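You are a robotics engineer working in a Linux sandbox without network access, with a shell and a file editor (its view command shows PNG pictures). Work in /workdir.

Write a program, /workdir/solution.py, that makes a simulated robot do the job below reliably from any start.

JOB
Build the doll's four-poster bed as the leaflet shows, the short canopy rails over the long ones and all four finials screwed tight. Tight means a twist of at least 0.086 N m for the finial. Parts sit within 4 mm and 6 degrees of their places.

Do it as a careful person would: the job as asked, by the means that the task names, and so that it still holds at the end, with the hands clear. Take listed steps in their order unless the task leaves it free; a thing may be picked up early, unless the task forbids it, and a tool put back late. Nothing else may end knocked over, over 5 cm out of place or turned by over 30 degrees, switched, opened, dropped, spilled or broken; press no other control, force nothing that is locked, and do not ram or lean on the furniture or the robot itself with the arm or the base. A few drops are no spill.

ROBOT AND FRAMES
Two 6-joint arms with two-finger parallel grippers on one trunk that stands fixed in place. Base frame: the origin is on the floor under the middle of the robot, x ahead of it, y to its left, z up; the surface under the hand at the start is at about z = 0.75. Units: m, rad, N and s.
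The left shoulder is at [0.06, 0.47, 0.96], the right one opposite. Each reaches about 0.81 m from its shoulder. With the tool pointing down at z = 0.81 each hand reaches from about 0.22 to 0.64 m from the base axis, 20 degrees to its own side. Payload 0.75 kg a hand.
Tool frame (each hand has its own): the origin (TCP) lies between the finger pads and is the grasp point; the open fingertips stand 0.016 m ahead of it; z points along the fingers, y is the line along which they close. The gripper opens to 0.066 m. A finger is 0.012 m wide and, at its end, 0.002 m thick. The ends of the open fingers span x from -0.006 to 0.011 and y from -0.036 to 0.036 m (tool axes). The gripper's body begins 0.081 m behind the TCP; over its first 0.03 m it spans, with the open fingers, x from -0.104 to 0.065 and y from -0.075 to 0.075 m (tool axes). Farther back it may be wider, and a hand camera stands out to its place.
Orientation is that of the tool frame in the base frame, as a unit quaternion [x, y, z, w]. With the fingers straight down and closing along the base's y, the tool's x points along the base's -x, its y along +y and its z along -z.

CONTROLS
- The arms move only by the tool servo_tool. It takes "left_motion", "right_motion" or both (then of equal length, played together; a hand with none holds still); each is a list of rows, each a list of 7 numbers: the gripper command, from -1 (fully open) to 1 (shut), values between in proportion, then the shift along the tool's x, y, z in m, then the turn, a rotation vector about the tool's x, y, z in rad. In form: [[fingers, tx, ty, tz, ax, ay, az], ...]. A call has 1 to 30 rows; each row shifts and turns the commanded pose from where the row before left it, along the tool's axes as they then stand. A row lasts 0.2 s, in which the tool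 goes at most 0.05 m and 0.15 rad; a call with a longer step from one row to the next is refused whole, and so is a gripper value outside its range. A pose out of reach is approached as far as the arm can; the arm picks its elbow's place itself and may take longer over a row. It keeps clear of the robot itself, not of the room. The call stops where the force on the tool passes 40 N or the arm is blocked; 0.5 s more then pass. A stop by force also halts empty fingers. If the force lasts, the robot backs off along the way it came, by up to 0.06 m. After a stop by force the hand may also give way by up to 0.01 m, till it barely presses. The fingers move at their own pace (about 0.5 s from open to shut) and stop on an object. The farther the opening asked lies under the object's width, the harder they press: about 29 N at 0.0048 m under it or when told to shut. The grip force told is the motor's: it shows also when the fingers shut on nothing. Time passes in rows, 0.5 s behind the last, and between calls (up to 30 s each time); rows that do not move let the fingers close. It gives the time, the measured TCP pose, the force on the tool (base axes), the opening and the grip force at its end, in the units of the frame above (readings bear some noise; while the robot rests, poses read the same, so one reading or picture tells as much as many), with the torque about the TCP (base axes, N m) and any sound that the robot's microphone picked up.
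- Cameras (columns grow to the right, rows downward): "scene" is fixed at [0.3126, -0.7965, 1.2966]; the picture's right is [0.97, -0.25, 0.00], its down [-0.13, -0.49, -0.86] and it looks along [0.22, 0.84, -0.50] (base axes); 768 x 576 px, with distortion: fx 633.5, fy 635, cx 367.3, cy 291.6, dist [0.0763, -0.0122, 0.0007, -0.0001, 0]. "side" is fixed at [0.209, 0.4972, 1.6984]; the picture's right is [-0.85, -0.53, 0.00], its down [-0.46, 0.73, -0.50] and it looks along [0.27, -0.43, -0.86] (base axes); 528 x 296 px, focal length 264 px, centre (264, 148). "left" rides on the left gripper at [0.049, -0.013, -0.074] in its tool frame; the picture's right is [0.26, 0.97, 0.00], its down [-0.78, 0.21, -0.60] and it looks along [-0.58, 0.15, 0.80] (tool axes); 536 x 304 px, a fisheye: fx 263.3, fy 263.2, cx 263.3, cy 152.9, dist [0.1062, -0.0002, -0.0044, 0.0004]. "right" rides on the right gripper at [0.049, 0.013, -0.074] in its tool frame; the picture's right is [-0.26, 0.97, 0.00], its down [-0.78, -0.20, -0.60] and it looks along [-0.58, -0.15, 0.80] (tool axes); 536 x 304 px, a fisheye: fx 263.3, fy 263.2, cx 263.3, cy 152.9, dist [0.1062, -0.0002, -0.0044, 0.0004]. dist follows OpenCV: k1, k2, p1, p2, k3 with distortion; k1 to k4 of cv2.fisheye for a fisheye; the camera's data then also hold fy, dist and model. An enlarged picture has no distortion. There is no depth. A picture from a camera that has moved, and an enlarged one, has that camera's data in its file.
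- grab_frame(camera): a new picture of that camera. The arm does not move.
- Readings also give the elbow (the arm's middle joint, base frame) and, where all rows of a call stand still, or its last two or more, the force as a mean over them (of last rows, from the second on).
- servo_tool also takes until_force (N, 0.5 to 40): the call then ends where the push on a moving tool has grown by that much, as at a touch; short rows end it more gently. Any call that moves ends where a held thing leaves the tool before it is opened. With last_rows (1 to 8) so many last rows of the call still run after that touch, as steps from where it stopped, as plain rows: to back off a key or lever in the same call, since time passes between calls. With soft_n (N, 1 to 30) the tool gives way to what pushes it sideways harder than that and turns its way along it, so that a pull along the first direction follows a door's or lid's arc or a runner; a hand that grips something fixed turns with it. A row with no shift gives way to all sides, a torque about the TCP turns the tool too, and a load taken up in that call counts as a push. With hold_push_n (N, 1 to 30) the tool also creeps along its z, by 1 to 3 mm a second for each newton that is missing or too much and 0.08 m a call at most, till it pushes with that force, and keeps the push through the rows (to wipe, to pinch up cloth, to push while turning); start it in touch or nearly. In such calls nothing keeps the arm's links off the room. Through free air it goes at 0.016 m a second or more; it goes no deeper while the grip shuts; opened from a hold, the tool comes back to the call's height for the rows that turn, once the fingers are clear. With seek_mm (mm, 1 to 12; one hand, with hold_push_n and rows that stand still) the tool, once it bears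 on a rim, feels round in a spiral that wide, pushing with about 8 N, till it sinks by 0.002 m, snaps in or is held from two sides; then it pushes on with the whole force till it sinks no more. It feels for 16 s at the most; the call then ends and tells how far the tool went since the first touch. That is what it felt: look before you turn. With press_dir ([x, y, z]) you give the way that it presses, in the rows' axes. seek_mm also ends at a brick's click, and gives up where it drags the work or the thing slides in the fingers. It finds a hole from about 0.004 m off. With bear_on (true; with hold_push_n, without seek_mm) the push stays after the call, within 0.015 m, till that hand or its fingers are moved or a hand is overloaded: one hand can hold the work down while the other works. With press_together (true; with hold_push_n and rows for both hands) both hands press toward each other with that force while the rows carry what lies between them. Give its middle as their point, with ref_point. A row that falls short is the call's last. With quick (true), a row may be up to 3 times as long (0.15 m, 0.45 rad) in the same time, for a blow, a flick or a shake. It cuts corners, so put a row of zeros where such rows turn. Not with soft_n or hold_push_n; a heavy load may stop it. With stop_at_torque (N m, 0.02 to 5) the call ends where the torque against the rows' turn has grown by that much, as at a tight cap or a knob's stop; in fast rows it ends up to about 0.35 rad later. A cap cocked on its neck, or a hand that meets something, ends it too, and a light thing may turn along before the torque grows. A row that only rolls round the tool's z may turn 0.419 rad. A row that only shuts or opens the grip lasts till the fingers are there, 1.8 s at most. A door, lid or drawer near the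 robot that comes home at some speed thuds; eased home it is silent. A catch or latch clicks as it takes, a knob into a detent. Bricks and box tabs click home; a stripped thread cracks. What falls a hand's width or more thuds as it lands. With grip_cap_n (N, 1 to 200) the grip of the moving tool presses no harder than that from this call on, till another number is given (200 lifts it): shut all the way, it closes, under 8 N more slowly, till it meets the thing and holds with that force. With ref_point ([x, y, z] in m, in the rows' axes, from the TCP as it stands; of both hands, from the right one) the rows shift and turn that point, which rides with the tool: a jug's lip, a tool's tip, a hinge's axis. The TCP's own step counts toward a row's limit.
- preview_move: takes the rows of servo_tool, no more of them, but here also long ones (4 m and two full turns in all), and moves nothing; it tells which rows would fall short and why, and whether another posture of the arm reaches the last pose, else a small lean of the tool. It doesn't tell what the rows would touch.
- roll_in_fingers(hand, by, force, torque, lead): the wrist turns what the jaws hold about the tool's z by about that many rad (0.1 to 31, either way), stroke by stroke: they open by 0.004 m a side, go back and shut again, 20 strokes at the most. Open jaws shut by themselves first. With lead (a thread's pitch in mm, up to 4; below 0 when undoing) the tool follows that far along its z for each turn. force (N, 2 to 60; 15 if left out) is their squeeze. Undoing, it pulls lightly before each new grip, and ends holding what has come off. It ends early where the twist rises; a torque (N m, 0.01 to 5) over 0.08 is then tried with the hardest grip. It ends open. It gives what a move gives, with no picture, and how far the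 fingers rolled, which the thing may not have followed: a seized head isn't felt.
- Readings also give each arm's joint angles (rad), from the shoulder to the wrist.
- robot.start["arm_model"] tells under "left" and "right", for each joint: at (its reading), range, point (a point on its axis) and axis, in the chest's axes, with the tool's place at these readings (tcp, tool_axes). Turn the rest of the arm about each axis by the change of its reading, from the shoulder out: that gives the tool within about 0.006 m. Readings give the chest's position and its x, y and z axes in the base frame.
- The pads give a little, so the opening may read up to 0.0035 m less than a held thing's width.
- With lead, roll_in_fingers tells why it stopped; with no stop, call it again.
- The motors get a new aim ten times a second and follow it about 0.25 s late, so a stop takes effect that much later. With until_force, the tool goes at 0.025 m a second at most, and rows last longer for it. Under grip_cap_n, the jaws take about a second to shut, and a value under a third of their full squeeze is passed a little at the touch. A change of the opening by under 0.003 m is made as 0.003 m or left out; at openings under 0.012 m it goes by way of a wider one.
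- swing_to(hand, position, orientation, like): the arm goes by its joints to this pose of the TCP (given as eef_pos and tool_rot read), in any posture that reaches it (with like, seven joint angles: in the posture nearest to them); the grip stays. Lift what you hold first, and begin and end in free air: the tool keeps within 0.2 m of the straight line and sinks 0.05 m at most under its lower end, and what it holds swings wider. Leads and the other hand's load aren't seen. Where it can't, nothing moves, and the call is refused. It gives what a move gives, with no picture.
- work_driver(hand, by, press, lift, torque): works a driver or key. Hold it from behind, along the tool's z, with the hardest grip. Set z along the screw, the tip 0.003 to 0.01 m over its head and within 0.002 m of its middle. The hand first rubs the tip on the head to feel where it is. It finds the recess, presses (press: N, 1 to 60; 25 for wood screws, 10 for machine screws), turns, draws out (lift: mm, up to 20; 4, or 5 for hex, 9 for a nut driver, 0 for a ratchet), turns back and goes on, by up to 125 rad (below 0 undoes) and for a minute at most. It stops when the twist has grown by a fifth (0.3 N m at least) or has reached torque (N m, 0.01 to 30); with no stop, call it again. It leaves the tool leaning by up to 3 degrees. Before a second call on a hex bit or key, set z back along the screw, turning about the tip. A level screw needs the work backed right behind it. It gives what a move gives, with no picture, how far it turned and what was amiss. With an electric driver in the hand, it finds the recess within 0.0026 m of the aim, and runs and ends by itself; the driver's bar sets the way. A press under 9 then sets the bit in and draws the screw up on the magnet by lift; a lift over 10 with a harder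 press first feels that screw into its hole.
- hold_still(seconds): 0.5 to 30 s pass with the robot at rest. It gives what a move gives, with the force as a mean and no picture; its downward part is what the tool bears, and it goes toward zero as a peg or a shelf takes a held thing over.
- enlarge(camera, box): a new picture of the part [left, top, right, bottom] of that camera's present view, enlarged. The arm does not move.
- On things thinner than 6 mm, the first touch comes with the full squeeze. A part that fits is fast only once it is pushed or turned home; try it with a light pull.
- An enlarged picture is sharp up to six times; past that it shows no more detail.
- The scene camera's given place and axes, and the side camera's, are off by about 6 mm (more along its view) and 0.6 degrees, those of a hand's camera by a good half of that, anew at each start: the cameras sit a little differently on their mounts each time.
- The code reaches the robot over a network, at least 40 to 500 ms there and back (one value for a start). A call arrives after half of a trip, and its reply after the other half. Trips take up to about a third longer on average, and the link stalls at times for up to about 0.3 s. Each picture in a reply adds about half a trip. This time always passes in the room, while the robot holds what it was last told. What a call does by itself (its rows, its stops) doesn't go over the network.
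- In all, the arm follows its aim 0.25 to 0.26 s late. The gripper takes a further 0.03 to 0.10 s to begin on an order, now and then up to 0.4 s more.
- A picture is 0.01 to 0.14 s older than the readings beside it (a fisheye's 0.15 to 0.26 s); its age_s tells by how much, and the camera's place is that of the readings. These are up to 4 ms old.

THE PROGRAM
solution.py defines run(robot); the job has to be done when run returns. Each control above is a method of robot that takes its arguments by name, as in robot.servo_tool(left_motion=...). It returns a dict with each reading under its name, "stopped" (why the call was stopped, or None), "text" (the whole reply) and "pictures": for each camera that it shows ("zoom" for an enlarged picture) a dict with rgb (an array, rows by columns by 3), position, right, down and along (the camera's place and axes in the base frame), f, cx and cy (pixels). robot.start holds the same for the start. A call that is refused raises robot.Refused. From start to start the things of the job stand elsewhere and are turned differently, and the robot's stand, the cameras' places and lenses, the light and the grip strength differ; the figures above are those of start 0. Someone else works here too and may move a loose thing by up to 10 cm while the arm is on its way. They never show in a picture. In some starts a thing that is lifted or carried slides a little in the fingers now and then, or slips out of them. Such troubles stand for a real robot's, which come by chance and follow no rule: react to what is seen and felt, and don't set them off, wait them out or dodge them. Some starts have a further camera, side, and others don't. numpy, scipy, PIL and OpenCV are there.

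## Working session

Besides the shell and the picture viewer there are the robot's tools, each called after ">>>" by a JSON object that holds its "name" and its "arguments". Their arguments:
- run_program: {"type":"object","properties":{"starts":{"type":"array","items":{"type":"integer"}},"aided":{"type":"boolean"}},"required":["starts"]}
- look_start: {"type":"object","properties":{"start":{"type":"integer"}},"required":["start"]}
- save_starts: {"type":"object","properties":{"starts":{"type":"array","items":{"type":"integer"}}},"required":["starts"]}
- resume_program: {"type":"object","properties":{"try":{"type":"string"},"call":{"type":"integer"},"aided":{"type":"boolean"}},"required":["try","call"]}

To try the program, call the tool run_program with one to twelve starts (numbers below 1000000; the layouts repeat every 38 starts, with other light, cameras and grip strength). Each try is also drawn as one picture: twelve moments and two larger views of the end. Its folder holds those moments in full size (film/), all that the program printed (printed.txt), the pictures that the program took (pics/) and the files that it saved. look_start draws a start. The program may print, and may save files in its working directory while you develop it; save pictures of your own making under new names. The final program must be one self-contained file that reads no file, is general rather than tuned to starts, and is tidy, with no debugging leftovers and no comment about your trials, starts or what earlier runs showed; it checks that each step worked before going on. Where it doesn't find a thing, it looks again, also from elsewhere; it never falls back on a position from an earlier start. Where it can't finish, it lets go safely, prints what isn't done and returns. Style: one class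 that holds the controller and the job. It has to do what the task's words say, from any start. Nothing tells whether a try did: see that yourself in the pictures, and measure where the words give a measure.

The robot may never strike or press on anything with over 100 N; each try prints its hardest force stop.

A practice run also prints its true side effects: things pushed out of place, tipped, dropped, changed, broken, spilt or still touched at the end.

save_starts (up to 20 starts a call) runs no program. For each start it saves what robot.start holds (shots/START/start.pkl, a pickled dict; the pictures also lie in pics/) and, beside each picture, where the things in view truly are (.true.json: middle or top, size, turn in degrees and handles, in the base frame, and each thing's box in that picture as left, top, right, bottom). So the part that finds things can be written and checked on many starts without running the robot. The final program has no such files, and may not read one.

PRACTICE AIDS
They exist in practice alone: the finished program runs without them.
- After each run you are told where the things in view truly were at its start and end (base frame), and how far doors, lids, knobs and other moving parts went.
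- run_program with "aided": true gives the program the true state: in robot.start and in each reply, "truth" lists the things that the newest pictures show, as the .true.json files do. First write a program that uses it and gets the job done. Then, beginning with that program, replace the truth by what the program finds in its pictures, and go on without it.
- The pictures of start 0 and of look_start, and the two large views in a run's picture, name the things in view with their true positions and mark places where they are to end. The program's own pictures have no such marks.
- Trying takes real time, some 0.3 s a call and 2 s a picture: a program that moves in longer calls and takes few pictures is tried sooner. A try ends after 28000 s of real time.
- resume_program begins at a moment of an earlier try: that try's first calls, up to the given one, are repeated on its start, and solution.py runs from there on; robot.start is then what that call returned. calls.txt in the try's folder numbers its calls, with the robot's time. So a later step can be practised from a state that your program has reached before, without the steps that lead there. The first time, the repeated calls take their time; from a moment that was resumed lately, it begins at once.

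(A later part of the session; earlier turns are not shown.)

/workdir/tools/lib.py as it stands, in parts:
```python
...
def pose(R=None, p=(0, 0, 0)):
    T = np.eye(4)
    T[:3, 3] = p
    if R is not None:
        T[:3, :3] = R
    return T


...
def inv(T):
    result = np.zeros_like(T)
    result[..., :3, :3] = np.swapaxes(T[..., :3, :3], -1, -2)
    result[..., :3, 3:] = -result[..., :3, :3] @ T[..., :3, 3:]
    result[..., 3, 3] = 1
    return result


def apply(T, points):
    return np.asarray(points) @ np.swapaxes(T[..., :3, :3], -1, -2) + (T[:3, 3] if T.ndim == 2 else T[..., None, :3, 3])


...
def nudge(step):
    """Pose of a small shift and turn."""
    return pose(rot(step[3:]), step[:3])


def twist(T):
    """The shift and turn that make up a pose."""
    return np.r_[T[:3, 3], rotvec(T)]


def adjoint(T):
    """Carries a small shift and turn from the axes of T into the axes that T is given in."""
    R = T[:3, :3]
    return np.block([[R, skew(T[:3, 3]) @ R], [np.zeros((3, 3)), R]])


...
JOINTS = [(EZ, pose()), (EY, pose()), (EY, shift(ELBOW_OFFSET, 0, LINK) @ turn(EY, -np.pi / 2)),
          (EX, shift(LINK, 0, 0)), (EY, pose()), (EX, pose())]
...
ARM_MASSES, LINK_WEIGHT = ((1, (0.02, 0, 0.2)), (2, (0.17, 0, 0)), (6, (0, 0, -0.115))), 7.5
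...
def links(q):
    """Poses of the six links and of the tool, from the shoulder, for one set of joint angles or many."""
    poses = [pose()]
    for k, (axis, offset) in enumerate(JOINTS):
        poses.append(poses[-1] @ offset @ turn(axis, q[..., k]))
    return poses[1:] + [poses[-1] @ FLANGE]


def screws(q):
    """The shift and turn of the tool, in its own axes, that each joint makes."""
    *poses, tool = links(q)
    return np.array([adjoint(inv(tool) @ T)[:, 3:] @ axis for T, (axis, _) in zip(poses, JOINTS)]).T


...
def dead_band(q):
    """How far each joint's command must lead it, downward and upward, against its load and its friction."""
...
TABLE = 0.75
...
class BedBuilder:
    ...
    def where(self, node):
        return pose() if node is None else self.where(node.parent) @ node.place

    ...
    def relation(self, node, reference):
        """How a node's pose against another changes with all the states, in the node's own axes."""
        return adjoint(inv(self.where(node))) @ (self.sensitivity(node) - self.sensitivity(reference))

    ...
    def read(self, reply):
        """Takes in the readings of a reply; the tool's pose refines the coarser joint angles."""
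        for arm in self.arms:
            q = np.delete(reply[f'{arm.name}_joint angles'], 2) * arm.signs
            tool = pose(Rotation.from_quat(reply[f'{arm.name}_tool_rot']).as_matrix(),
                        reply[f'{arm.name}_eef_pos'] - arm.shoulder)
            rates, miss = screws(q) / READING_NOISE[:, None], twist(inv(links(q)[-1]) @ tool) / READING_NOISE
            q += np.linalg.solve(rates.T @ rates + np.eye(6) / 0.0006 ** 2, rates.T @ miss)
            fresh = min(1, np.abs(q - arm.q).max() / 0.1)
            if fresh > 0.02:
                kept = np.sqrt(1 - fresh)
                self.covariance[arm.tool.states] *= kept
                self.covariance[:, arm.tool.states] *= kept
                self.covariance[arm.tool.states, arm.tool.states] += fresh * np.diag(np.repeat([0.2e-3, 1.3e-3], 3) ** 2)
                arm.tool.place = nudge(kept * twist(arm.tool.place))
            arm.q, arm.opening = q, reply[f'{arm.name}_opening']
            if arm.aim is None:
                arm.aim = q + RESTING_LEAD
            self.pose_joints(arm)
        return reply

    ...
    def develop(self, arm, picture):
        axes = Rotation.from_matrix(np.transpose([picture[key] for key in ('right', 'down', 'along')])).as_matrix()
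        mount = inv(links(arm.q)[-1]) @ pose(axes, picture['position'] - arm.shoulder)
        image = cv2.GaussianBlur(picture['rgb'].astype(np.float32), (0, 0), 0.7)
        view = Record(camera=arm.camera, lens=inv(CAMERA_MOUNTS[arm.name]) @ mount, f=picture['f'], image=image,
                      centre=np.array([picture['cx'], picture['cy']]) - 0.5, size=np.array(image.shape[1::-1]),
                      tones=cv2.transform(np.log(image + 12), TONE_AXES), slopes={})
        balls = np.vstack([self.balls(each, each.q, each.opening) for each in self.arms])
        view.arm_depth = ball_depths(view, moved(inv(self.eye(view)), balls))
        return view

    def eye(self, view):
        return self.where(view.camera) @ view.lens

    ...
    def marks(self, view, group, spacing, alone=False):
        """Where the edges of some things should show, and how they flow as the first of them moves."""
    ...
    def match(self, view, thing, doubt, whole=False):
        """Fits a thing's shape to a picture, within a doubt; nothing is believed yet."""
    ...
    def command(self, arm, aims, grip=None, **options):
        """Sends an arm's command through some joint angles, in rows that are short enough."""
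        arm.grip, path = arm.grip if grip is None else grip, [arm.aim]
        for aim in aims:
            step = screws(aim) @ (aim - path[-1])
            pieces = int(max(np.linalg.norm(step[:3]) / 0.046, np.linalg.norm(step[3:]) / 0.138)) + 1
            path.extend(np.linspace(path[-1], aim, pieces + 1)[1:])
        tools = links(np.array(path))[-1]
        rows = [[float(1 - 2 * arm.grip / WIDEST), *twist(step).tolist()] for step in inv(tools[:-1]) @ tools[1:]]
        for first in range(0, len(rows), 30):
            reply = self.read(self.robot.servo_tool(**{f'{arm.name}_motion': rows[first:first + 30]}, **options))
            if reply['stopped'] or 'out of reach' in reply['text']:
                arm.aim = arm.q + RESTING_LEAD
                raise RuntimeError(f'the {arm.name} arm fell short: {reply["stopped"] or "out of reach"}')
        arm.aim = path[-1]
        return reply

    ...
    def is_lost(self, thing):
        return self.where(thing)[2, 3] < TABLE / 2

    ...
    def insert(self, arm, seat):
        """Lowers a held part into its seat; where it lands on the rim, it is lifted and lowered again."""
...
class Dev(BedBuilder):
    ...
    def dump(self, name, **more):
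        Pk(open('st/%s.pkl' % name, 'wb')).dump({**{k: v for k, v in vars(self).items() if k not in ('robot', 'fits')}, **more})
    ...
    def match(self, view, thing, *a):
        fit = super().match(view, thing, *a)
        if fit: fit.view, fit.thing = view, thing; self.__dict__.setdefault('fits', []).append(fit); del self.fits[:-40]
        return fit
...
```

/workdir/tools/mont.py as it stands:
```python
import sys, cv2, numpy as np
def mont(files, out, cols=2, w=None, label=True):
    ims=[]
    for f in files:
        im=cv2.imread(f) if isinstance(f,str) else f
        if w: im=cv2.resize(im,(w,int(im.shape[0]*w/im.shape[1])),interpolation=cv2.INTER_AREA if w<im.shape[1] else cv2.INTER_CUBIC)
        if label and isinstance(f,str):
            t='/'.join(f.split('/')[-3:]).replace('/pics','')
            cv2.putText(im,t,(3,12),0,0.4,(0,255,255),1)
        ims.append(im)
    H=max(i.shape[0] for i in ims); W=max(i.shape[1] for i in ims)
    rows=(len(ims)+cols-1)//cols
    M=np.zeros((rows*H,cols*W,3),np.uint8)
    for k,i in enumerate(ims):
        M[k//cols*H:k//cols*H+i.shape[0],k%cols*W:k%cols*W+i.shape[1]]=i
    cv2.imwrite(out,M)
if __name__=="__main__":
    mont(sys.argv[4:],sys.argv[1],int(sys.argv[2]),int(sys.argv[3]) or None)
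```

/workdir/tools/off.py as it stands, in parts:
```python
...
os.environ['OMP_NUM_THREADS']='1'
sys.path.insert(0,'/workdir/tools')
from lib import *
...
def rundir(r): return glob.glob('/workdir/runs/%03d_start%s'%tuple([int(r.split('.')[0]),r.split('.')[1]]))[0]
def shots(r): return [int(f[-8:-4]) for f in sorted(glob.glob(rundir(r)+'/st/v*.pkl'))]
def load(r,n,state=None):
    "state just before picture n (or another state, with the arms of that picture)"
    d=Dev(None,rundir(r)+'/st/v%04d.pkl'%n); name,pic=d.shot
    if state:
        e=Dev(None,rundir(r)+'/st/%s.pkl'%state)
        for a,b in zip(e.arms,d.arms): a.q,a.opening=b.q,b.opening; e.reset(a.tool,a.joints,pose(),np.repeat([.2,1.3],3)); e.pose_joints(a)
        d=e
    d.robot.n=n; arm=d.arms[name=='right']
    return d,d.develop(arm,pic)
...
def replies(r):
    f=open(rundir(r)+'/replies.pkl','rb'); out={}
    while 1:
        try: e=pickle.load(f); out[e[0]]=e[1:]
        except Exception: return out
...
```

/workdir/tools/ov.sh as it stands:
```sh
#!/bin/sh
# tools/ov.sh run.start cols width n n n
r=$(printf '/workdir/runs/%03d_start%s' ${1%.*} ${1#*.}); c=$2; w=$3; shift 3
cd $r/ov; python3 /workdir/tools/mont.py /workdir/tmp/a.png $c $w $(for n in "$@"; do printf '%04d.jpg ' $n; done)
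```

View /workdir/tmp/a.png

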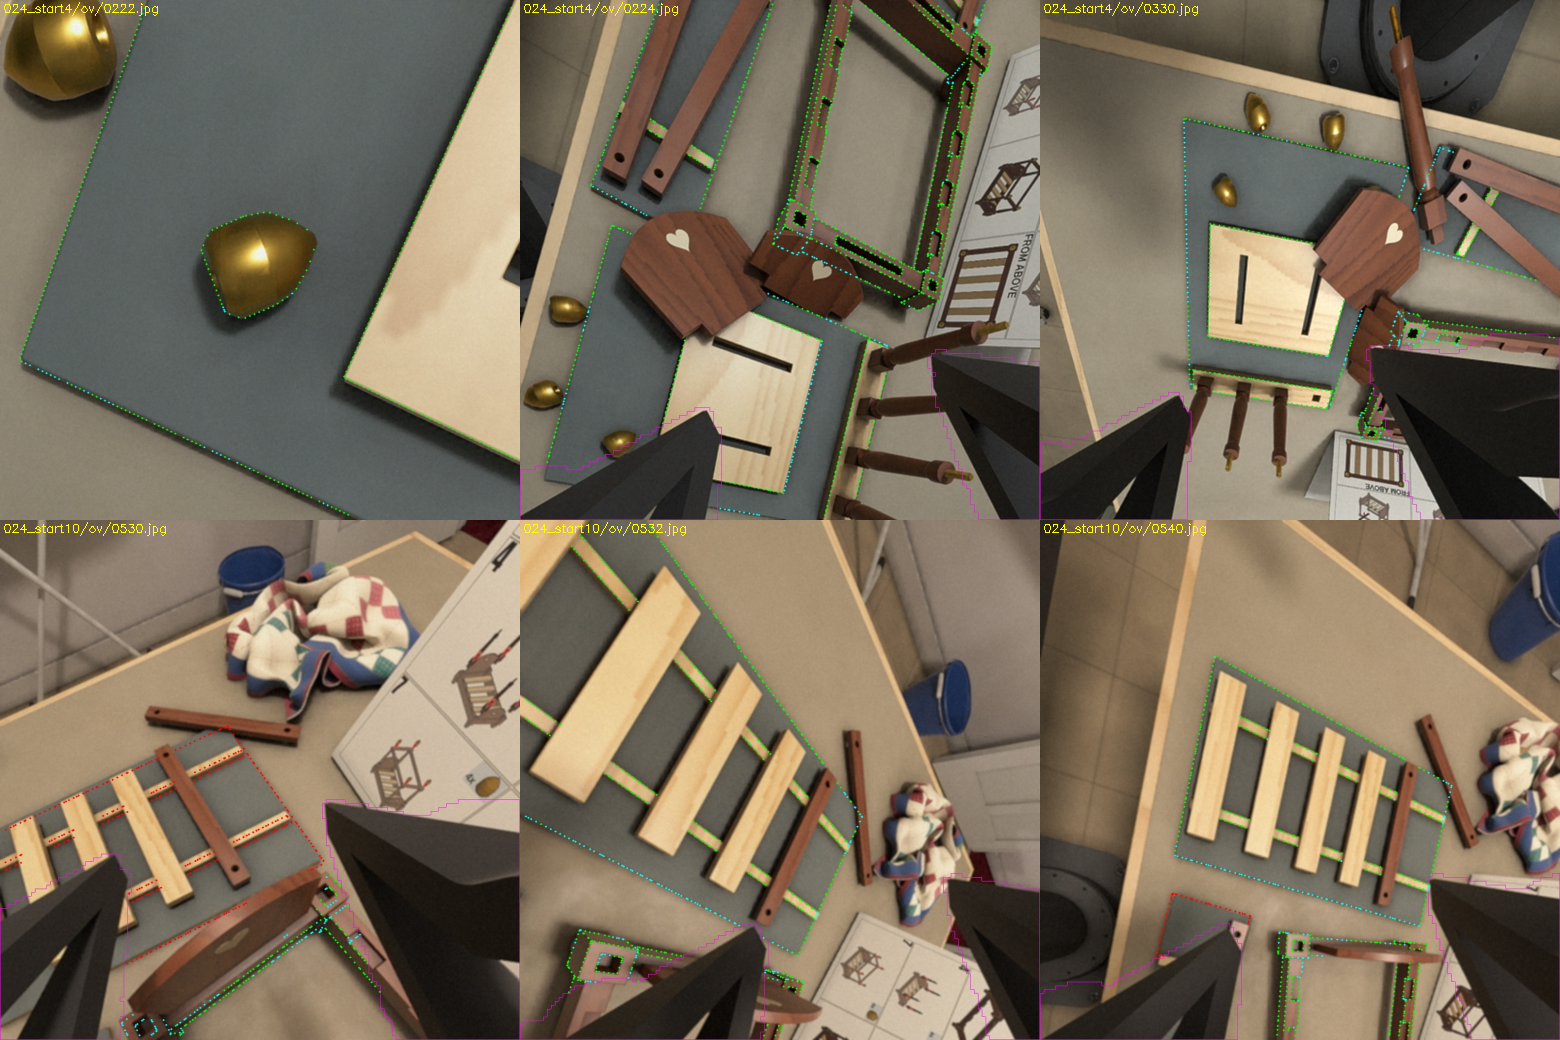

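```bash
cd /workdir && awk '{n=substr($1,2)+0} n>=198 && n<=210 || n>=528 && n<=540' runs/024_start10/log.txt | grep -v refit | cut -c1-150 | head -48; tools/ov.sh 24.10 3 500 200 202 204
```

```text
#198    see l slat tray 10 n23 q1.00 s1.3 [-0.4  0.5  0.2  1.3  0.8  0.8]
#198    REJ l post tray 11 n117 q0.49 s1.7 [-0.3 -1.2 -0.5 -0.3  0.9 -1.9]
#198    trk frame 8 q0.90 l198:1131/0.90 h1 [-0.  -0.1 -0.  -0.  -0.  -0.1]
#198    trk headboard 20 q0.94 l198:206/0.94 h1 [ 0.1 -0.1 -0.3  0.   1.3 -1.7]
#200    see r frame 8 n434 q0.87 s1.8 [ 0.4 -0.2 -0.2 -0.7  0.2 -1.8]
#200    see r slat tray 10 n52 q0.71 s1.0 [ 0.1  0.1 -0.1  0.4 -0.2  0.5]
#200    LOST rail tray 9 q0.38 r200:276/0.38 h3 [0. 0. 0. 0. 0. 0.] 0.38 0.50 0.50
#202    see r frame 8 n610 q0.77 s1.5 [ 0.4 -0.1 -0.4 -0.5  0.1 -0.3]
#202    see r slat tray 10 n26 q0.54 s0.7 [-0.1 -0.1  0.1  0.   0.1 -0. ]
#202    see r post tray 11 n175 q0.76 s1.3 [-0.1  0.1 -0.2 -0.1  0.3 -0.1]
#202    LOST rail tray 9 q0.36 r202:180/0.36 h3 [ 0. -0.  0.  0.  0.  0.] 0.36 0.53 0.50
#204    see r frame 8 n450 q0.56 s3.5 [-0.9 -0.7  0.8 -1.6  3.7  0.5]
#204    see r slat tray 10 n23 q0.65 s1.1 [ 0.1 -0.1 -0.2  0.4 -0.3  0.7]
#204    REJ r post tray 11 n27 q0.31 s0.6 [ 0.  -0.1  0.1 -0.3 -0.2  0. ]
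#204    LOST rail tray 9 q0.41 r204:177/0.41 h3 [0. 0. 0. 0. 0. 0.] 0.41 0.41 0.41
#204 LOSE rail tray 9 [368.3 -42.  749.9]
#206    see l frame 8 n159 q0.87 s1.9 [-0.9  0.4 -0.9  0.1  2.2  0.9]
#206    REJ l rail tray 9 n18 q0.00 s0.0 [ 0. -0.  0. -0. -0. -0.]
#206    trk slat tray 10 q0.85 l206:452/0.85 h1 [-0.1  0.   0.   0.   0.  -0.4]
#206    trk slat 14 q1.00 l206:131/1.00 h1 [ 0.   0.  -0.  -0.4  0.2 -1.2]
#206    trk slat 15 q1.00 l206:114/1.00 h1 [ 0.  -0.1  0.   0.4  2.3  0.7]
#206    trk slat 16 q0.68 l206:147/0.68 h3 [ 0.1 -0.1  0.  -0.4 -0.5 -1. ] 0.67 0.68 0.68
#206    trk slat 17 q0.83 l206:136/0.83 h1 [ 0.  -0.   0.   0.1  0.  -0. ]
#206    trk short rail 18 q0.77 l206:149/0.77 h1 [ 0.  -0.1  0.   0.5  0.   0.2]
#206    trk short rail 19 q0.64 l206:138/0.64 h3 [ 0.  -0.1  0.   0.4 -0.2 -0.1] 0.64 0.64 0.65
#208    see r frame 8 n325 q0.74 s3.3 [ 1.  -1.4 -1.2 -2.5 -2.5  0.6]
#208    trk post tray 11 q0.75 r208:398/0.75 h3 [-0.2 -1.5  0.   0.   0.  -2.5] 0.59 0.75 0.75
#208    trk post 22 q0.74 r208:119/0.74 h3 [  0.5   0.3   0.   -0.6  -1.1 -22.6] 0.71 0.74 0.61
#208    trk post 23 q0.77 r208:101/0.77 h1 [ 0.   0.  -0.  -0.5  0.4 -2.6]
#208    trk post 24 q0.79 r208:74/0.79 h1 [-0.  -0.   0.  -0.1  0.2 -0.9]
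#208    trk post 25 q0.61 r208:82/0.61 h3 [-0.  -0.   0.  -0.5  0.1  0.4] 0.61 0.61 0.63
#210    see r post tray 11 n117 q0.97 s2.7 [ 0.2  0.8  0.1  1.8 -0.5  1.1]
#210    trk finial 26 q0.79 r210:89/0.79 h1 [ 0.2 -0.1  0.3 -1.2 -2.4 -0.1]
#528    see r post tray 11 n182 q1.00 s1.9 [ 0.5 -0.1  0.1 -0.4 -1.5  0. ]
#528    trk finial 29 q0.67 r528:70/0.67 h3 [-0.2  0.2  0.  -1.2 -1.8  0.1] 0.66 0.67 0.69
#528 === STEP fi19 task29 find a short rail cpu 117 11:05:04
#530    see r frame 8 n212 q0.61 s2.0 [-0.5  0.3 -0.1  0.9  1.7  0.4]
#530    REJ r slat tray 10 n308 q0.21 s0.6 [ 0.   0.1 -0.1 -0.  -0.5 -0.3]
#532    see r frame 8 n176 q0.73 s3.6 [-0.7  1.2 -0.1  2.9  2.   0.8]
#532    see r slat tray 10 n412 q0.73 s0.8 [-0.   0.1  0.1  0.2  0.3 -0.3]
#534    REJ r frame 8 n297 q0.33 s4.7 [-0.8  1.3 -0.2  3.3  2.5  1.4]
#534    see r slat tray 10 n225 q0.55 s5.2 [-1.7  0.4  1.3  1.   5.7 -0.5]
#534 notfound short rail 19 [652.5 360.8   4. ] up [  0.   0. 100.]
#534 truth bedpost [ 415. -146.  760.] -164.0 91
#534 truth long canopy rail [ 378.  413. 1160.] -170.0 79
#536    see r frame 8 n214 q0.69 s4.0 [-0.7 -0.8 -0.3 -2.9  1.9  1.4]
#536    see r rail tray 9 n57 q0.68 s1.4 [ 0.2  0.1  0.1 -0.  -0.4  1.1]
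#536    see r slat tray 10 n313 q0.72 s1.4 [-0.1 -0.1  0.2  0.5  0.8  0.7]
```

View /workdir/tmp/a.png

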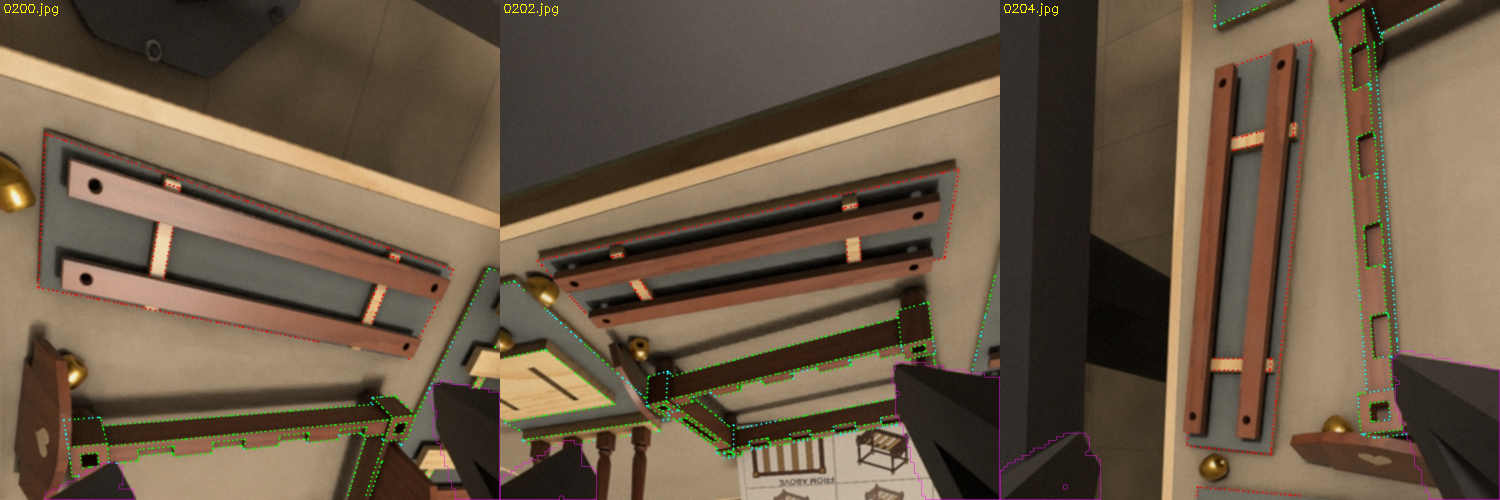

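```bash
cd /workdir && cat > tools/resid.py <<'EOF'
# free per-view fits of the bases -> pickled measurements
import sys; sys.path.insert(0,'/workdir/tools')
from off import *
for r in sys.argv[1:]:
    out=[]; R=replies(r); qs={}
    last={'left':None,'right':None}; sg={'left':np.zeros(6),'right':np.zeros(6)}
    for n in shots(r):
        if n<45: continue
        d,v=load(r,n); d.quiet=True; arm=v.arm
        for b in d.bases:
            if d.is_lost(b): continue
            if len(d.marks(v,[b],5).pixel)<170: continue
            rates=d.relation(b,arm.camera); C=d.covariance.copy(); C[arm.tool.states,arm.tool.states]+=np.diag(np.repeat([1.5e-3,6e-3],3)**2)
            fit=d.match(v,b,rates@C@rates.T)
            if fit and fit.quality>0.7:
                out.append(dict(n=n,arm=arm.name,q=arm.q.copy(),aim=arm.aim.copy(),base=b.number-8,rel=inv(d.where(arm.camera))@d.where(b),info=fit.information,pull=fit.pull,step=fit.step,quality=fit.quality,load=bool(arm.load)))
    init=dict(bases=[d.where(b) for b in d.bases],arms={a.name:(a.base.place,a.offsets,a.camera.place) for a in d.arms})
    pickle.dump((out,init),open('/workdir/tmp/resid_%s.pkl'%r,'wb')); print(r,len(out),np.mean([o['quality'] for o in out]))
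EOF
(python3 tools/resid.py 24.10 24.0 & python3 tools/resid.py 24.7 24.4; wait)
cat > tools/resfit.py <<'EOF'
import sys; sys.path.insert(0,'/workdir/tools')
from off import *
from scipy.optimize import minimize
np.set_printoptions(precision=2)
def grav(q):
    poses, torques = links(q), np.zeros(6)
    for link, centre in ARM_MASSES:
        for k in range(min(link, 5) + 1):
            torques[k] -= LINK_WEIGHT * np.cross(poses[k][:3, :3] @ JOINTS[k][0], apply(poses[link], centre) - poses[k][:3, 3])[2]
    return torques
FE={'none':lambda o:[], 'grav':lambda o:[grav(o['q'])], 'sign':lambda o:[np.tanh(grav(o['q'])/0.05)], 'scale':lambda o:[o['q']], 'sincos':lambda o:[np.sin(o['q']),np.cos(o['q'])],
    'lead':lambda o:[np.clip((o['aim']-o['q']-dead_band(o['q']).mean(0))/np.ptp(dead_band(o['q']),axis=0)*2,-1,1)]}
FE['grav+sign']=lambda o:FE['grav'](o)+FE['sign'](o); FE['grav+lead']=lambda o:FE['grav'](o)+FE['lead'](o); FE['grav+sc']=lambda o:FE['grav'](o)+FE['sincos'](o)
for r in sys.argv[1:]:
    out,init=pickle.load(open('/workdir/tmp/resid_%s.pkl'%r,'rb'))
    ns=sorted({o['n'] for o in out})
    for name,fe in FE.items():
        nf=len(fe(out[0])); na=18+6*nf; N=24+2*na; views=[]
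        for n in ns:
            J=[];y=[];T=[];Rn=[]
            for o in [o for o in out if o['n']==n]:
                B,off,C=init['arms'][o['arm']]; W=init['bases'][o['base']].copy(); W[2,3]=TABLE if W[2,3]<.3 else W[2,3]; tool=B@links(o['q']+off)[-1]; cam=tool@C
                info=o['info']+np.diag(1/np.repeat([.02,.1],3)**2); meas=o['rel']@nudge(np.linalg.solve(info,o['pull']))
                y.append(twist(inv(inv(cam)@W)@meas)); j=np.zeros((6,N)); j[:,6*o['base']:6*o['base']+6]=np.eye(6); a=24+na*(o['arm']=='right'); A=-adjoint(inv(W)@tool)
                j[:,a:a+6]=-adjoint(inv(W)@B); S=A@screws(o['q']+off); j[:,a+6:a+12]=S; j[:,a+12:a+18]=-adjoint(inv(W)@cam)
                for k,f in enumerate(fe(o)): j[:,a+18+6*k:a+24+6*k]=S*f
                J.append(j);T.append(A);Rn.append(np.linalg.inv(info)+np.diag(np.array([.15,.15,.1,.3,.3,.5])**2*1e-6))
            views.append((np.vstack(J),np.concatenate(y),np.vstack(T),block_diag(*Rn)))
        def solve(p):
            H=np.eye(N)/.03**2; g=np.zeros(N); c=0
            for J,y,T,Rn in views:
                S=Rn*np.exp(2*p[2])+T@np.diag(np.repeat(np.exp(2*p[:2]),3)*1e-6)@T.T; Si=np.linalg.inv(S); H=H+J.T@Si@J; g=g+J.T@Si@y; c+=y@Si@y+np.linalg.slogdet(S)[1]
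            x=np.linalg.solve(H,g); return c-g@x+np.linalg.slogdet(H*.03**2)[1],x
        m=minimize(lambda p:solve(p)[0],[-1,0,0],method='Nelder-Mead',options=dict(xatol=.03,fatol=.3)); x=solve(m.x)[1]
        print(r,len(ns),'%-10s'%name,'nll %.0f'%m.fun,'tool mm,mrad,scale',np.exp(m.x),*( [(x[42:24+na]*1e3).round(1),(x[42+na:]*1e3).round(1)] if nf==1 else []))
EOF
python3 tools/resfit.py 24.10 24.7 | cut -c1-200
```

```text
24.7 171 0.8646837025112157
24.4 221 0.8479595045162684
24.10 187 0.8502336639842607
24.0 200 0.8692777088239785
24.10 157 none       nll -5533 tool mm,mrad,scale [ 0.   0.  60.3]
24.10 157 grav       nll -5514 tool mm,mrad,scale [ 0.   0.  60.3] [ 0.   3.2  6.   8.7 28.6 -0. ] [0.  0.5 2.4 2.8 2.4 0. ]
24.10 157 sign       nll -5518 tool mm,mrad,scale [ 0.    0.   60.36] [  0.    6.8 -21.1  -5.    5.5  -0. ] [0.  0.3 1.3 0.8 1.  0. ]
24.10 157 scale      nll -5526 tool mm,mrad,scale [ 0.    0.   59.87] [ -8.5  -0.4 -13.   40.2  13.3  -3.3] [ 1.2  1.3 -1.  -0.6 -2.4  0.1]
24.10 157 sincos     nll -5515 tool mm,mrad,scale [ 0.   0.  59.9]
24.10 157 lead       nll -5488 tool mm,mrad,scale [ 0.    0.   60.45] [ -7.4   0.1   0.5   6.6   1.6 -10.4] [-0.6 -0.4 -0.7 -0.1 -0.8 -2.8]
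24.10 157 grav+sign  nll -5502 tool mm,mrad,scale [ 0.    0.   60.38]
24.10 157 grav+lead  nll -5469 tool mm,mrad,scale [ 0.    0.   60.49]
24.10 157 grav+sc    nll -5503 tool mm,mrad,scale [ 0.    0.   59.86]
24.7 132 none       nll -5753 tool mm,mrad,scale [ 0.    0.   46.67]
24.7 132 grav       nll -5728 tool mm,mrad,scale [ 0.16  0.   46.84] [ 0.  -0.1 -3.6  5.9 12.6  0. ] [ 0.  -0.2 -0.5 -1.4 -2.3 -0. ]
24.7 132 sign       nll -5732 tool mm,mrad,scale [ 0.16  0.   46.8 ] [ 0.   1.6 -3.5 -1.   1.   0. ] [ 0.  -1.2  0.6  0.3 -0.3 -0. ]
24.7 132 scale      nll -5714 tool mm,mrad,scale [ 0.    0.   46.88] [-4.1 -2.  -2.2 -1.8 -3.3 -3.4] [ 0.9  0.8  1.3 -0.1 -0.  -0.3]
24.7 132 sincos     nll -5700 tool mm,mrad,scale [ 0.01  0.   47.03]
24.7 132 lead       nll -5697 tool mm,mrad,scale [ 0.    0.   46.85] [ 3.4 -0.3 -0.1  1.3  0.1  5.6] [ 0.  -0.1  0.2 -0.4 -0.1 -0.4]
24.7 132 grav+sign  nll -5711 tool mm,mrad,scale [ 0.    0.   46.86]
24.7 132 grav+lead  nll -5674 tool mm,mrad,scale [ 0.    0.   46.96]
24.7 132 grav+sc    nll -5684 tool mm,mrad,scale [ 0.    0.   47.11]/workdir/tools/resfit.py:32: RuntimeWarning: overflow encountered in exp
  S=Rn*np.exp(2*p[2])+T@np.diag(np.repeat(np.exp(2*p[:2]),3)*1e-6)@T.T; Si=np.linalg.inv(S); H=H+J.T@Si@J; g=g+J.T@Si@y; c+=y@Si@y+np.linalg.slogdet(S)[1]
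/workdir/tools/resfit.py:32: RuntimeWarning: invalid value encountered in matmul
  S=Rn*np.exp(2*p[2])+T@np.diag(np.repeat(np.exp(2*p[:2]),3)*1e-6)@T.T; Si=np.linalg.inv(S); H=H+J.T@Si@J; g=g+J.T@Si@y; c+=y@Si@y+np.linalg.slogdet(S)[1]
numpy/linalg/_linalg.py:2374: RuntimeWarning: invalid value encountered in slogdet
  sign, logdet = _umath_linalg.slogdet(a, signature=signature)
```

```bash
cd /workdir && python3 - <<'EOF'
s=open('tools/resfit.py').read()
s=s.replace("    ns=sorted(","""    def dev(o):
        B,off,C=init['arms'][o['arm']]; return np.abs(twist(inv(inv(B@links(o['q']+off)[-1]@C)@init['bases'][o['base']])@o['rel'])/np.repeat([.006,.025],3)).max()
    print('dropped',[(o['n'],o['base']) for o in out if dev(o)>1][:12]); out=[o for o in out if dev(o)<=1]
    ns=sorted(""")
open('tools/resfit.py','w').write(s)
EOF
(python3 tools/resfit.py 24.10 24.0 > tmp/r1.txt 2>&1 & python3 tools/resfit.py 24.7 24.4 > tmp/r2.txt 2>&1; wait); cat tmp/r1.txt tmp/r2.txt | sed 's/tool mm,mrad,scale//' | cut -c1-170
```

```text
dropped [(49, 1), (202, 1)]
24.10 157 none       nll -12541  [0.61 1.   1.  ]
24.10 157 grav       nll -12520  [0.61 1.   1.  ] [ 0.   0.   0.3 -0.9 -6.5 -0. ] [ 0.   0.3  0.   0.8 -2.2 -0. ]
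24.10 157 sign       nll -12527  [0.6 1.  1. ] [ 0.  -1.6  1.4 -0.3 -1.2  0. ] [ 0.  -0.5  0.6  0.4 -0.5  0. ]
24.10 157 scale      nll -12506  [0.59 1.   1.  ] [-0.9 -1.  -1.8 -1.2 -2.4  1.5] [-1.2  0.  -1.2 -0.9 -0.3 -0. ]
24.10 157 sincos     nll -12466  [0.59 1.   1.  ]
24.10 157 lead       nll -12487  [0.59 1.   1.  ] [-0.1 -0.6 -0.4 -0.3 -0.5  0.2] [-0.4 -0.4 -0.6 -0.7 -0.5 -0.4]
24.10 157 grav+sign  nll -12497  [0.6 1.  1. ]
24.10 157 grav+lead  nll -12460  [0.59 1.   1.  ]
24.10 157 grav+sc    nll -12433  [0.59 1.   1.  ]
dropped []
24.0 164 none       nll -14151  [0.34 1.   1.  ]
24.0 164 grav       nll -14101  [0.34 1.   1.  ] [ 0.   0.  -0.4  2.2 -0.6  0. ] [ 0.   0.  -0.4 -0.3 -0.1 -0. ]
24.0 164 sign       nll -14123  [0.33 1.   1.  ] [ 0.   0.6 -0.3  0.4 -0.1  0. ] [ 0.  -0.7  0.1 -0.3 -0.4 -0. ]
24.0 164 scale      nll -14077  [0.33 1.   1.  ] [-0.8 -0.6 -0.4 -0.9  0.8 -0.1] [-0.5  0.2  0.8 -0.1  0.3 -0.2]
24.0 164 sincos     nll -14019  [0.33 1.   1.  ]
24.0 164 lead       nll -14052  [0.32 1.   1.  ] [-0.2 -0.1 -0.3 -0.  -0.  -0. ] [-0.4 -0.2 -0.1 -0.1 -0.2 -0.3]
24.0 164 grav+sign  nll -14074  [0.34 1.   1.  ]
24.0 164 grav+lead  nll -13998  [0.32 1.   1.  ]
24.0 164 grav+sc    nll -13970  [0.33 1.   1.  ]
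dropped [(380, 1)]
24.7 132 none       nll -12457  [0.19 0.89 1.2 ]
24.7 132 grav       nll -12418  [0.19 0.74 1.23] [ 0.  -0.1  0.1  0.2 -0.5  0. ] [ 0.  -0.1 -0.6 -0.2 -0.5 -0. ]
24.7 132 sign       nll -12396  [0.25 1.   1.  ] [ 0.   0.4 -0.2  0.2 -0.1  0. ] [ 0.   0.8  0.   0.7  0.2 -0. ]
24.7 132 scale      nll -12352  [0.24 1.   1.  ] [-0.1 -0.6  0.  -0.   0.2  0.4] [-0.4  0.3  1.8  0.1 -0.  -0.3]
24.7 132 sincos     nll -12286  [0.23 1.   1.  ]
24.7 132 lead       nll -12311  [0.25 1.   1.  ] [-0.   0.  -0.  -0.   0.  -0.1] [-0.2 -0.1  0.2 -0.3 -0.1 -0.5]
24.7 132 grav+sign  nll -12345  [0.24 1.   1.  ]
24.7 132 grav+lead  nll -12252  [0.26 1.   1.  ]
24.7 132 grav+sc    nll -12239  [0.23 1.   1.  ]
dropped []
24.4 177 none       nll -16507  [0.27 1.   1.  ]
24.4 177 grav       nll -16446  [0.27 1.   1.  ] [ 0.  -0.  -0.4  2.   0.9  0. ] [ 0.  -0.  -0.4  0.2 -0.6  0. ]
24.4 177 sign       nll -16471  [0.27 1.   1.  ] [ 0.   0.6 -0.2  0.4  0.   0. ] [ 0.  -0.1  0.   0.2 -0.2  0. ]
24.4 177 scale      nll -16419  [0.26 1.   1.  ] [-0.  -0.2 -0.3 -1.   0.  -0.1] [ 0.4  0.9  1.3  0.   0.1 -0.1]
24.4 177 sincos     nll -16353  [0.25 1.   1.  ]
24.4 177 lead       nll -16388  [0.26 1.   1.  ] [ 0.  -0.2 -0.  -0.1 -0.  -0. ] [-0.  -0.1 -0.  -0.3  0.1  0.2]
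24.4 177 grav+sign  nll -16408  [0.26 1.   1.  ]
24.4 177 grav+lead  nll -16329  [0.26 1.   1.  ]
24.4 177 grav+sc    nll -16322  [0.25 1.   1.  ]
```

```bash
cd /workdir && python3 - <<'EOF'
s=open('tools/resfit.py').read()
s=s.replace("for r in sys.argv[1:]:","FE={'none':FE['none'],'zoom':lambda o:[0],'links':lambda o:[0]*5,'time':lambda o:[0]}\nfor r in sys.argv[1:]:")
s=s.replace("                J.append(j)","""                if name=='zoom':
                    e=np.zeros((6,6)); p=o['rel'][:3,3]; e[2,0]=p[2]; e[0,1]=p[0]; e[1,2]=p[1]; e[3,3]=p[1]/p[2]; e[4,4]=p[0]/p[2]; j[:,a+18:a+24]=adjoint(pose(o['rel'][:3,:3].T))@e
                if name=='links':
                    for k,L in enumerate(links(o['q']+off)[:5]): j[:,a+18+6*k:a+24+6*k]=-adjoint(inv(W)@B@L)
                if name=='time': j[:,a+18:a+24]=S*o['n']/500
                J.append(j)""")
s=s.replace("[-1,0,0],method='Nelder-Mead',options=dict(","[-1,0,0],method='Nelder-Mead',options=dict(initial_simplex=np.r_[[[0,0,0]],.4*np.eye(3)]+[-1,0,0],")
open('tools/resfit.py','w').write(s)
EOF
(python3 tools/resfit.py 24.10 24.0 > tmp/r1.txt 2>&1 & python3 tools/resfit.py 24.7 24.4 > tmp/r2.txt 2>&1; wait); cat tmp/r1.txt tmp/r2.txt | sed 's/tool mm,mrad,scale//' | cut -c1-170
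```

```text
dropped [(49, 1), (202, 1)]
24.10 157 none       nll -12660  [0.56 1.53 1.24]
24.10 157 zoom       nll -12621  [0.53 1.48 1.25] [-1.7 -1.6 -1.6  0.1  1.7  0. ] [-0.9 -2.4 -1.9 -0.2  0.   0. ]
24.10 157 links      nll -12513  [0.5  1.5  1.24]
24.10 157 time       nll -12609  [0.54 1.52 1.25] [-0.5  0.1  1.5 -2.2 -1.9  0.8] [-1.1 -1.9  2.2 -0.2  0.2 -2.6]
dropped []
24.0 164 none       nll -14216  [0.32 0.49 1.18]
24.0 164 zoom       nll -14158  [0.32 0.49 1.17] [-1.4 -0.7 -0.3  0.4 -0.9  0. ] [-0.   0.7  0.8 -0.6 -0.1  0. ]
24.0 164 links      nll -13992  [0.31 0.48 1.18]
24.0 164 time       nll -14188  [0.27 0.57 1.18] [-1.4  1.2 -2.1 -0.2  0.4 -0.6] [-0.7 -3.   3.8 -0.3 -1.6 -0.6]
dropped [(380, 1)]
24.7 132 none       nll -12497  [0.26 0.4  1.16]
24.7 132 zoom       nll -12447  [0.26 0.38 1.15] [-0.3  0.1 -0.2 -0.1  1.6  0. ] [ 1.2  1.6  0.7  0.6 -0.8  0. ]
24.7 132 links      nll -12288  [0.24 0.41 1.13]
24.7 132 time       nll -12405  [0.26 0.4  1.16] [-0.5  0.6 -0.5  0.3  0.5 -0.8] [ 0.3 -0.9  0.7 -0.3  0.2 -0.2]
dropped []
24.4 177 none       nll -16590  [0.29 0.41 0.99]
24.4 177 zoom       nll -16529  [0.28 0.42 1.  ] [ 0.  -1.1 -0.7 -0.1  0.3  0. ] [ 1.3  1.1  0.9  0.1 -0.5  0. ]
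24.4 177 links      nll -16401  [0.26 0.4  0.98]
24.4 177 time       nll -16526  [0.28 0.37 1.  ] [-0.5  1.2 -1.7  0.5  0.1  0.5] [-0.2  0.6 -0.   0.2 -0.6 -0.6]
```

```bash
cd /workdir && cat > tmp/t2.py <<'EOF'
import sys; sys.path.insert(0,'/workdir/tools')
from off import *
np.set_printoptions(precision=2)
for r in sys.argv[1:]:
    R=replies(r); L={'left':[],'right':[]}; ages=[]; creep=[]; gaps=[]
    for n in shots(r)[20:]:
        d=Dev(None,rundir(r)+'/st/v%04d.pkl'%n); name,pic=d.shot; arm=d.arms[name=='right']
        L[name].append(apply(inv(links(arm.q)[-1]),pic['position']-arm.shoulder)); ages.append(pic.get('age_s',0))
    ks=[k for k in sorted(R) if R[k][0]=='servo_tool']
    for a,b in zip(ks,ks[1:]):
        nm=[k for k in R[a][1] if k.endswith('motion')][0]
        if nm not in R[b][1]: nm=nm[:-7]; creep.append(np.linalg.norm(np.subtract(R[a][2][nm+'_eef_pos'],R[b][2][nm+'_eef_pos'])))
        if b==a+2: gaps.append(R[b][2]['clock']-R[a][2]['clock']-0.2*len([v for k,v in R[b][1].items() if k.endswith('motion')][0]))
    print(r,'lens sd',[np.std(v,0)*1e3 for v in L.values()],'age',np.percentile(ages,[0,50,100]),'creep',np.percentile(creep,[50,90,100])*1e3,'gap',np.percentile(gaps,[10,50]))
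EOF
python3 tmp/t2.py 24.10 24.0 24.7 24.4 24.1 24.6
```

```text
24.10 lens sd [array([0.1 , 0.16, 0.16]), array([0.16, 0.17, 0.19])] age [0.19 0.22 0.24] creep [0.1  0.34 0.73] gap [0.9 1.1]
24.0 lens sd [array([0.16, 0.16, 0.18]), array([0.18, 0.14, 0.18])] age [0.19 0.22 0.26] creep [0.1  0.56 1.08] gap [1.02 1.3 ]
24.7 lens sd [array([0.15, 0.16, 0.16]), array([0.16, 0.16, 0.15])] age [0.16 0.23 0.26] creep [0.1  0.39 0.61] gap [1.  1.2]
24.4 lens sd [array([0.16, 0.17, 0.24]), array([0.19, 0.15, 0.21])] age [0.15 0.22 0.25] creep [0.1  0.44 0.81] gap [1.6 1.9]
24.1 lens sd [array([0.16, 0.14, 0.18]), array([0.19, 0.13, 0.16])] age [0.16 0.19 0.24] creep [0.14 0.44 2.65] gap [0.9 1.1]
24.6 lens sd [array([0.13, 0.17, 0.13]), array([0.17, 0.15, 0.16])] age [0.17 0.2  0.26] creep [0.14 0.67 1.52] gap [1.  1.2]
```

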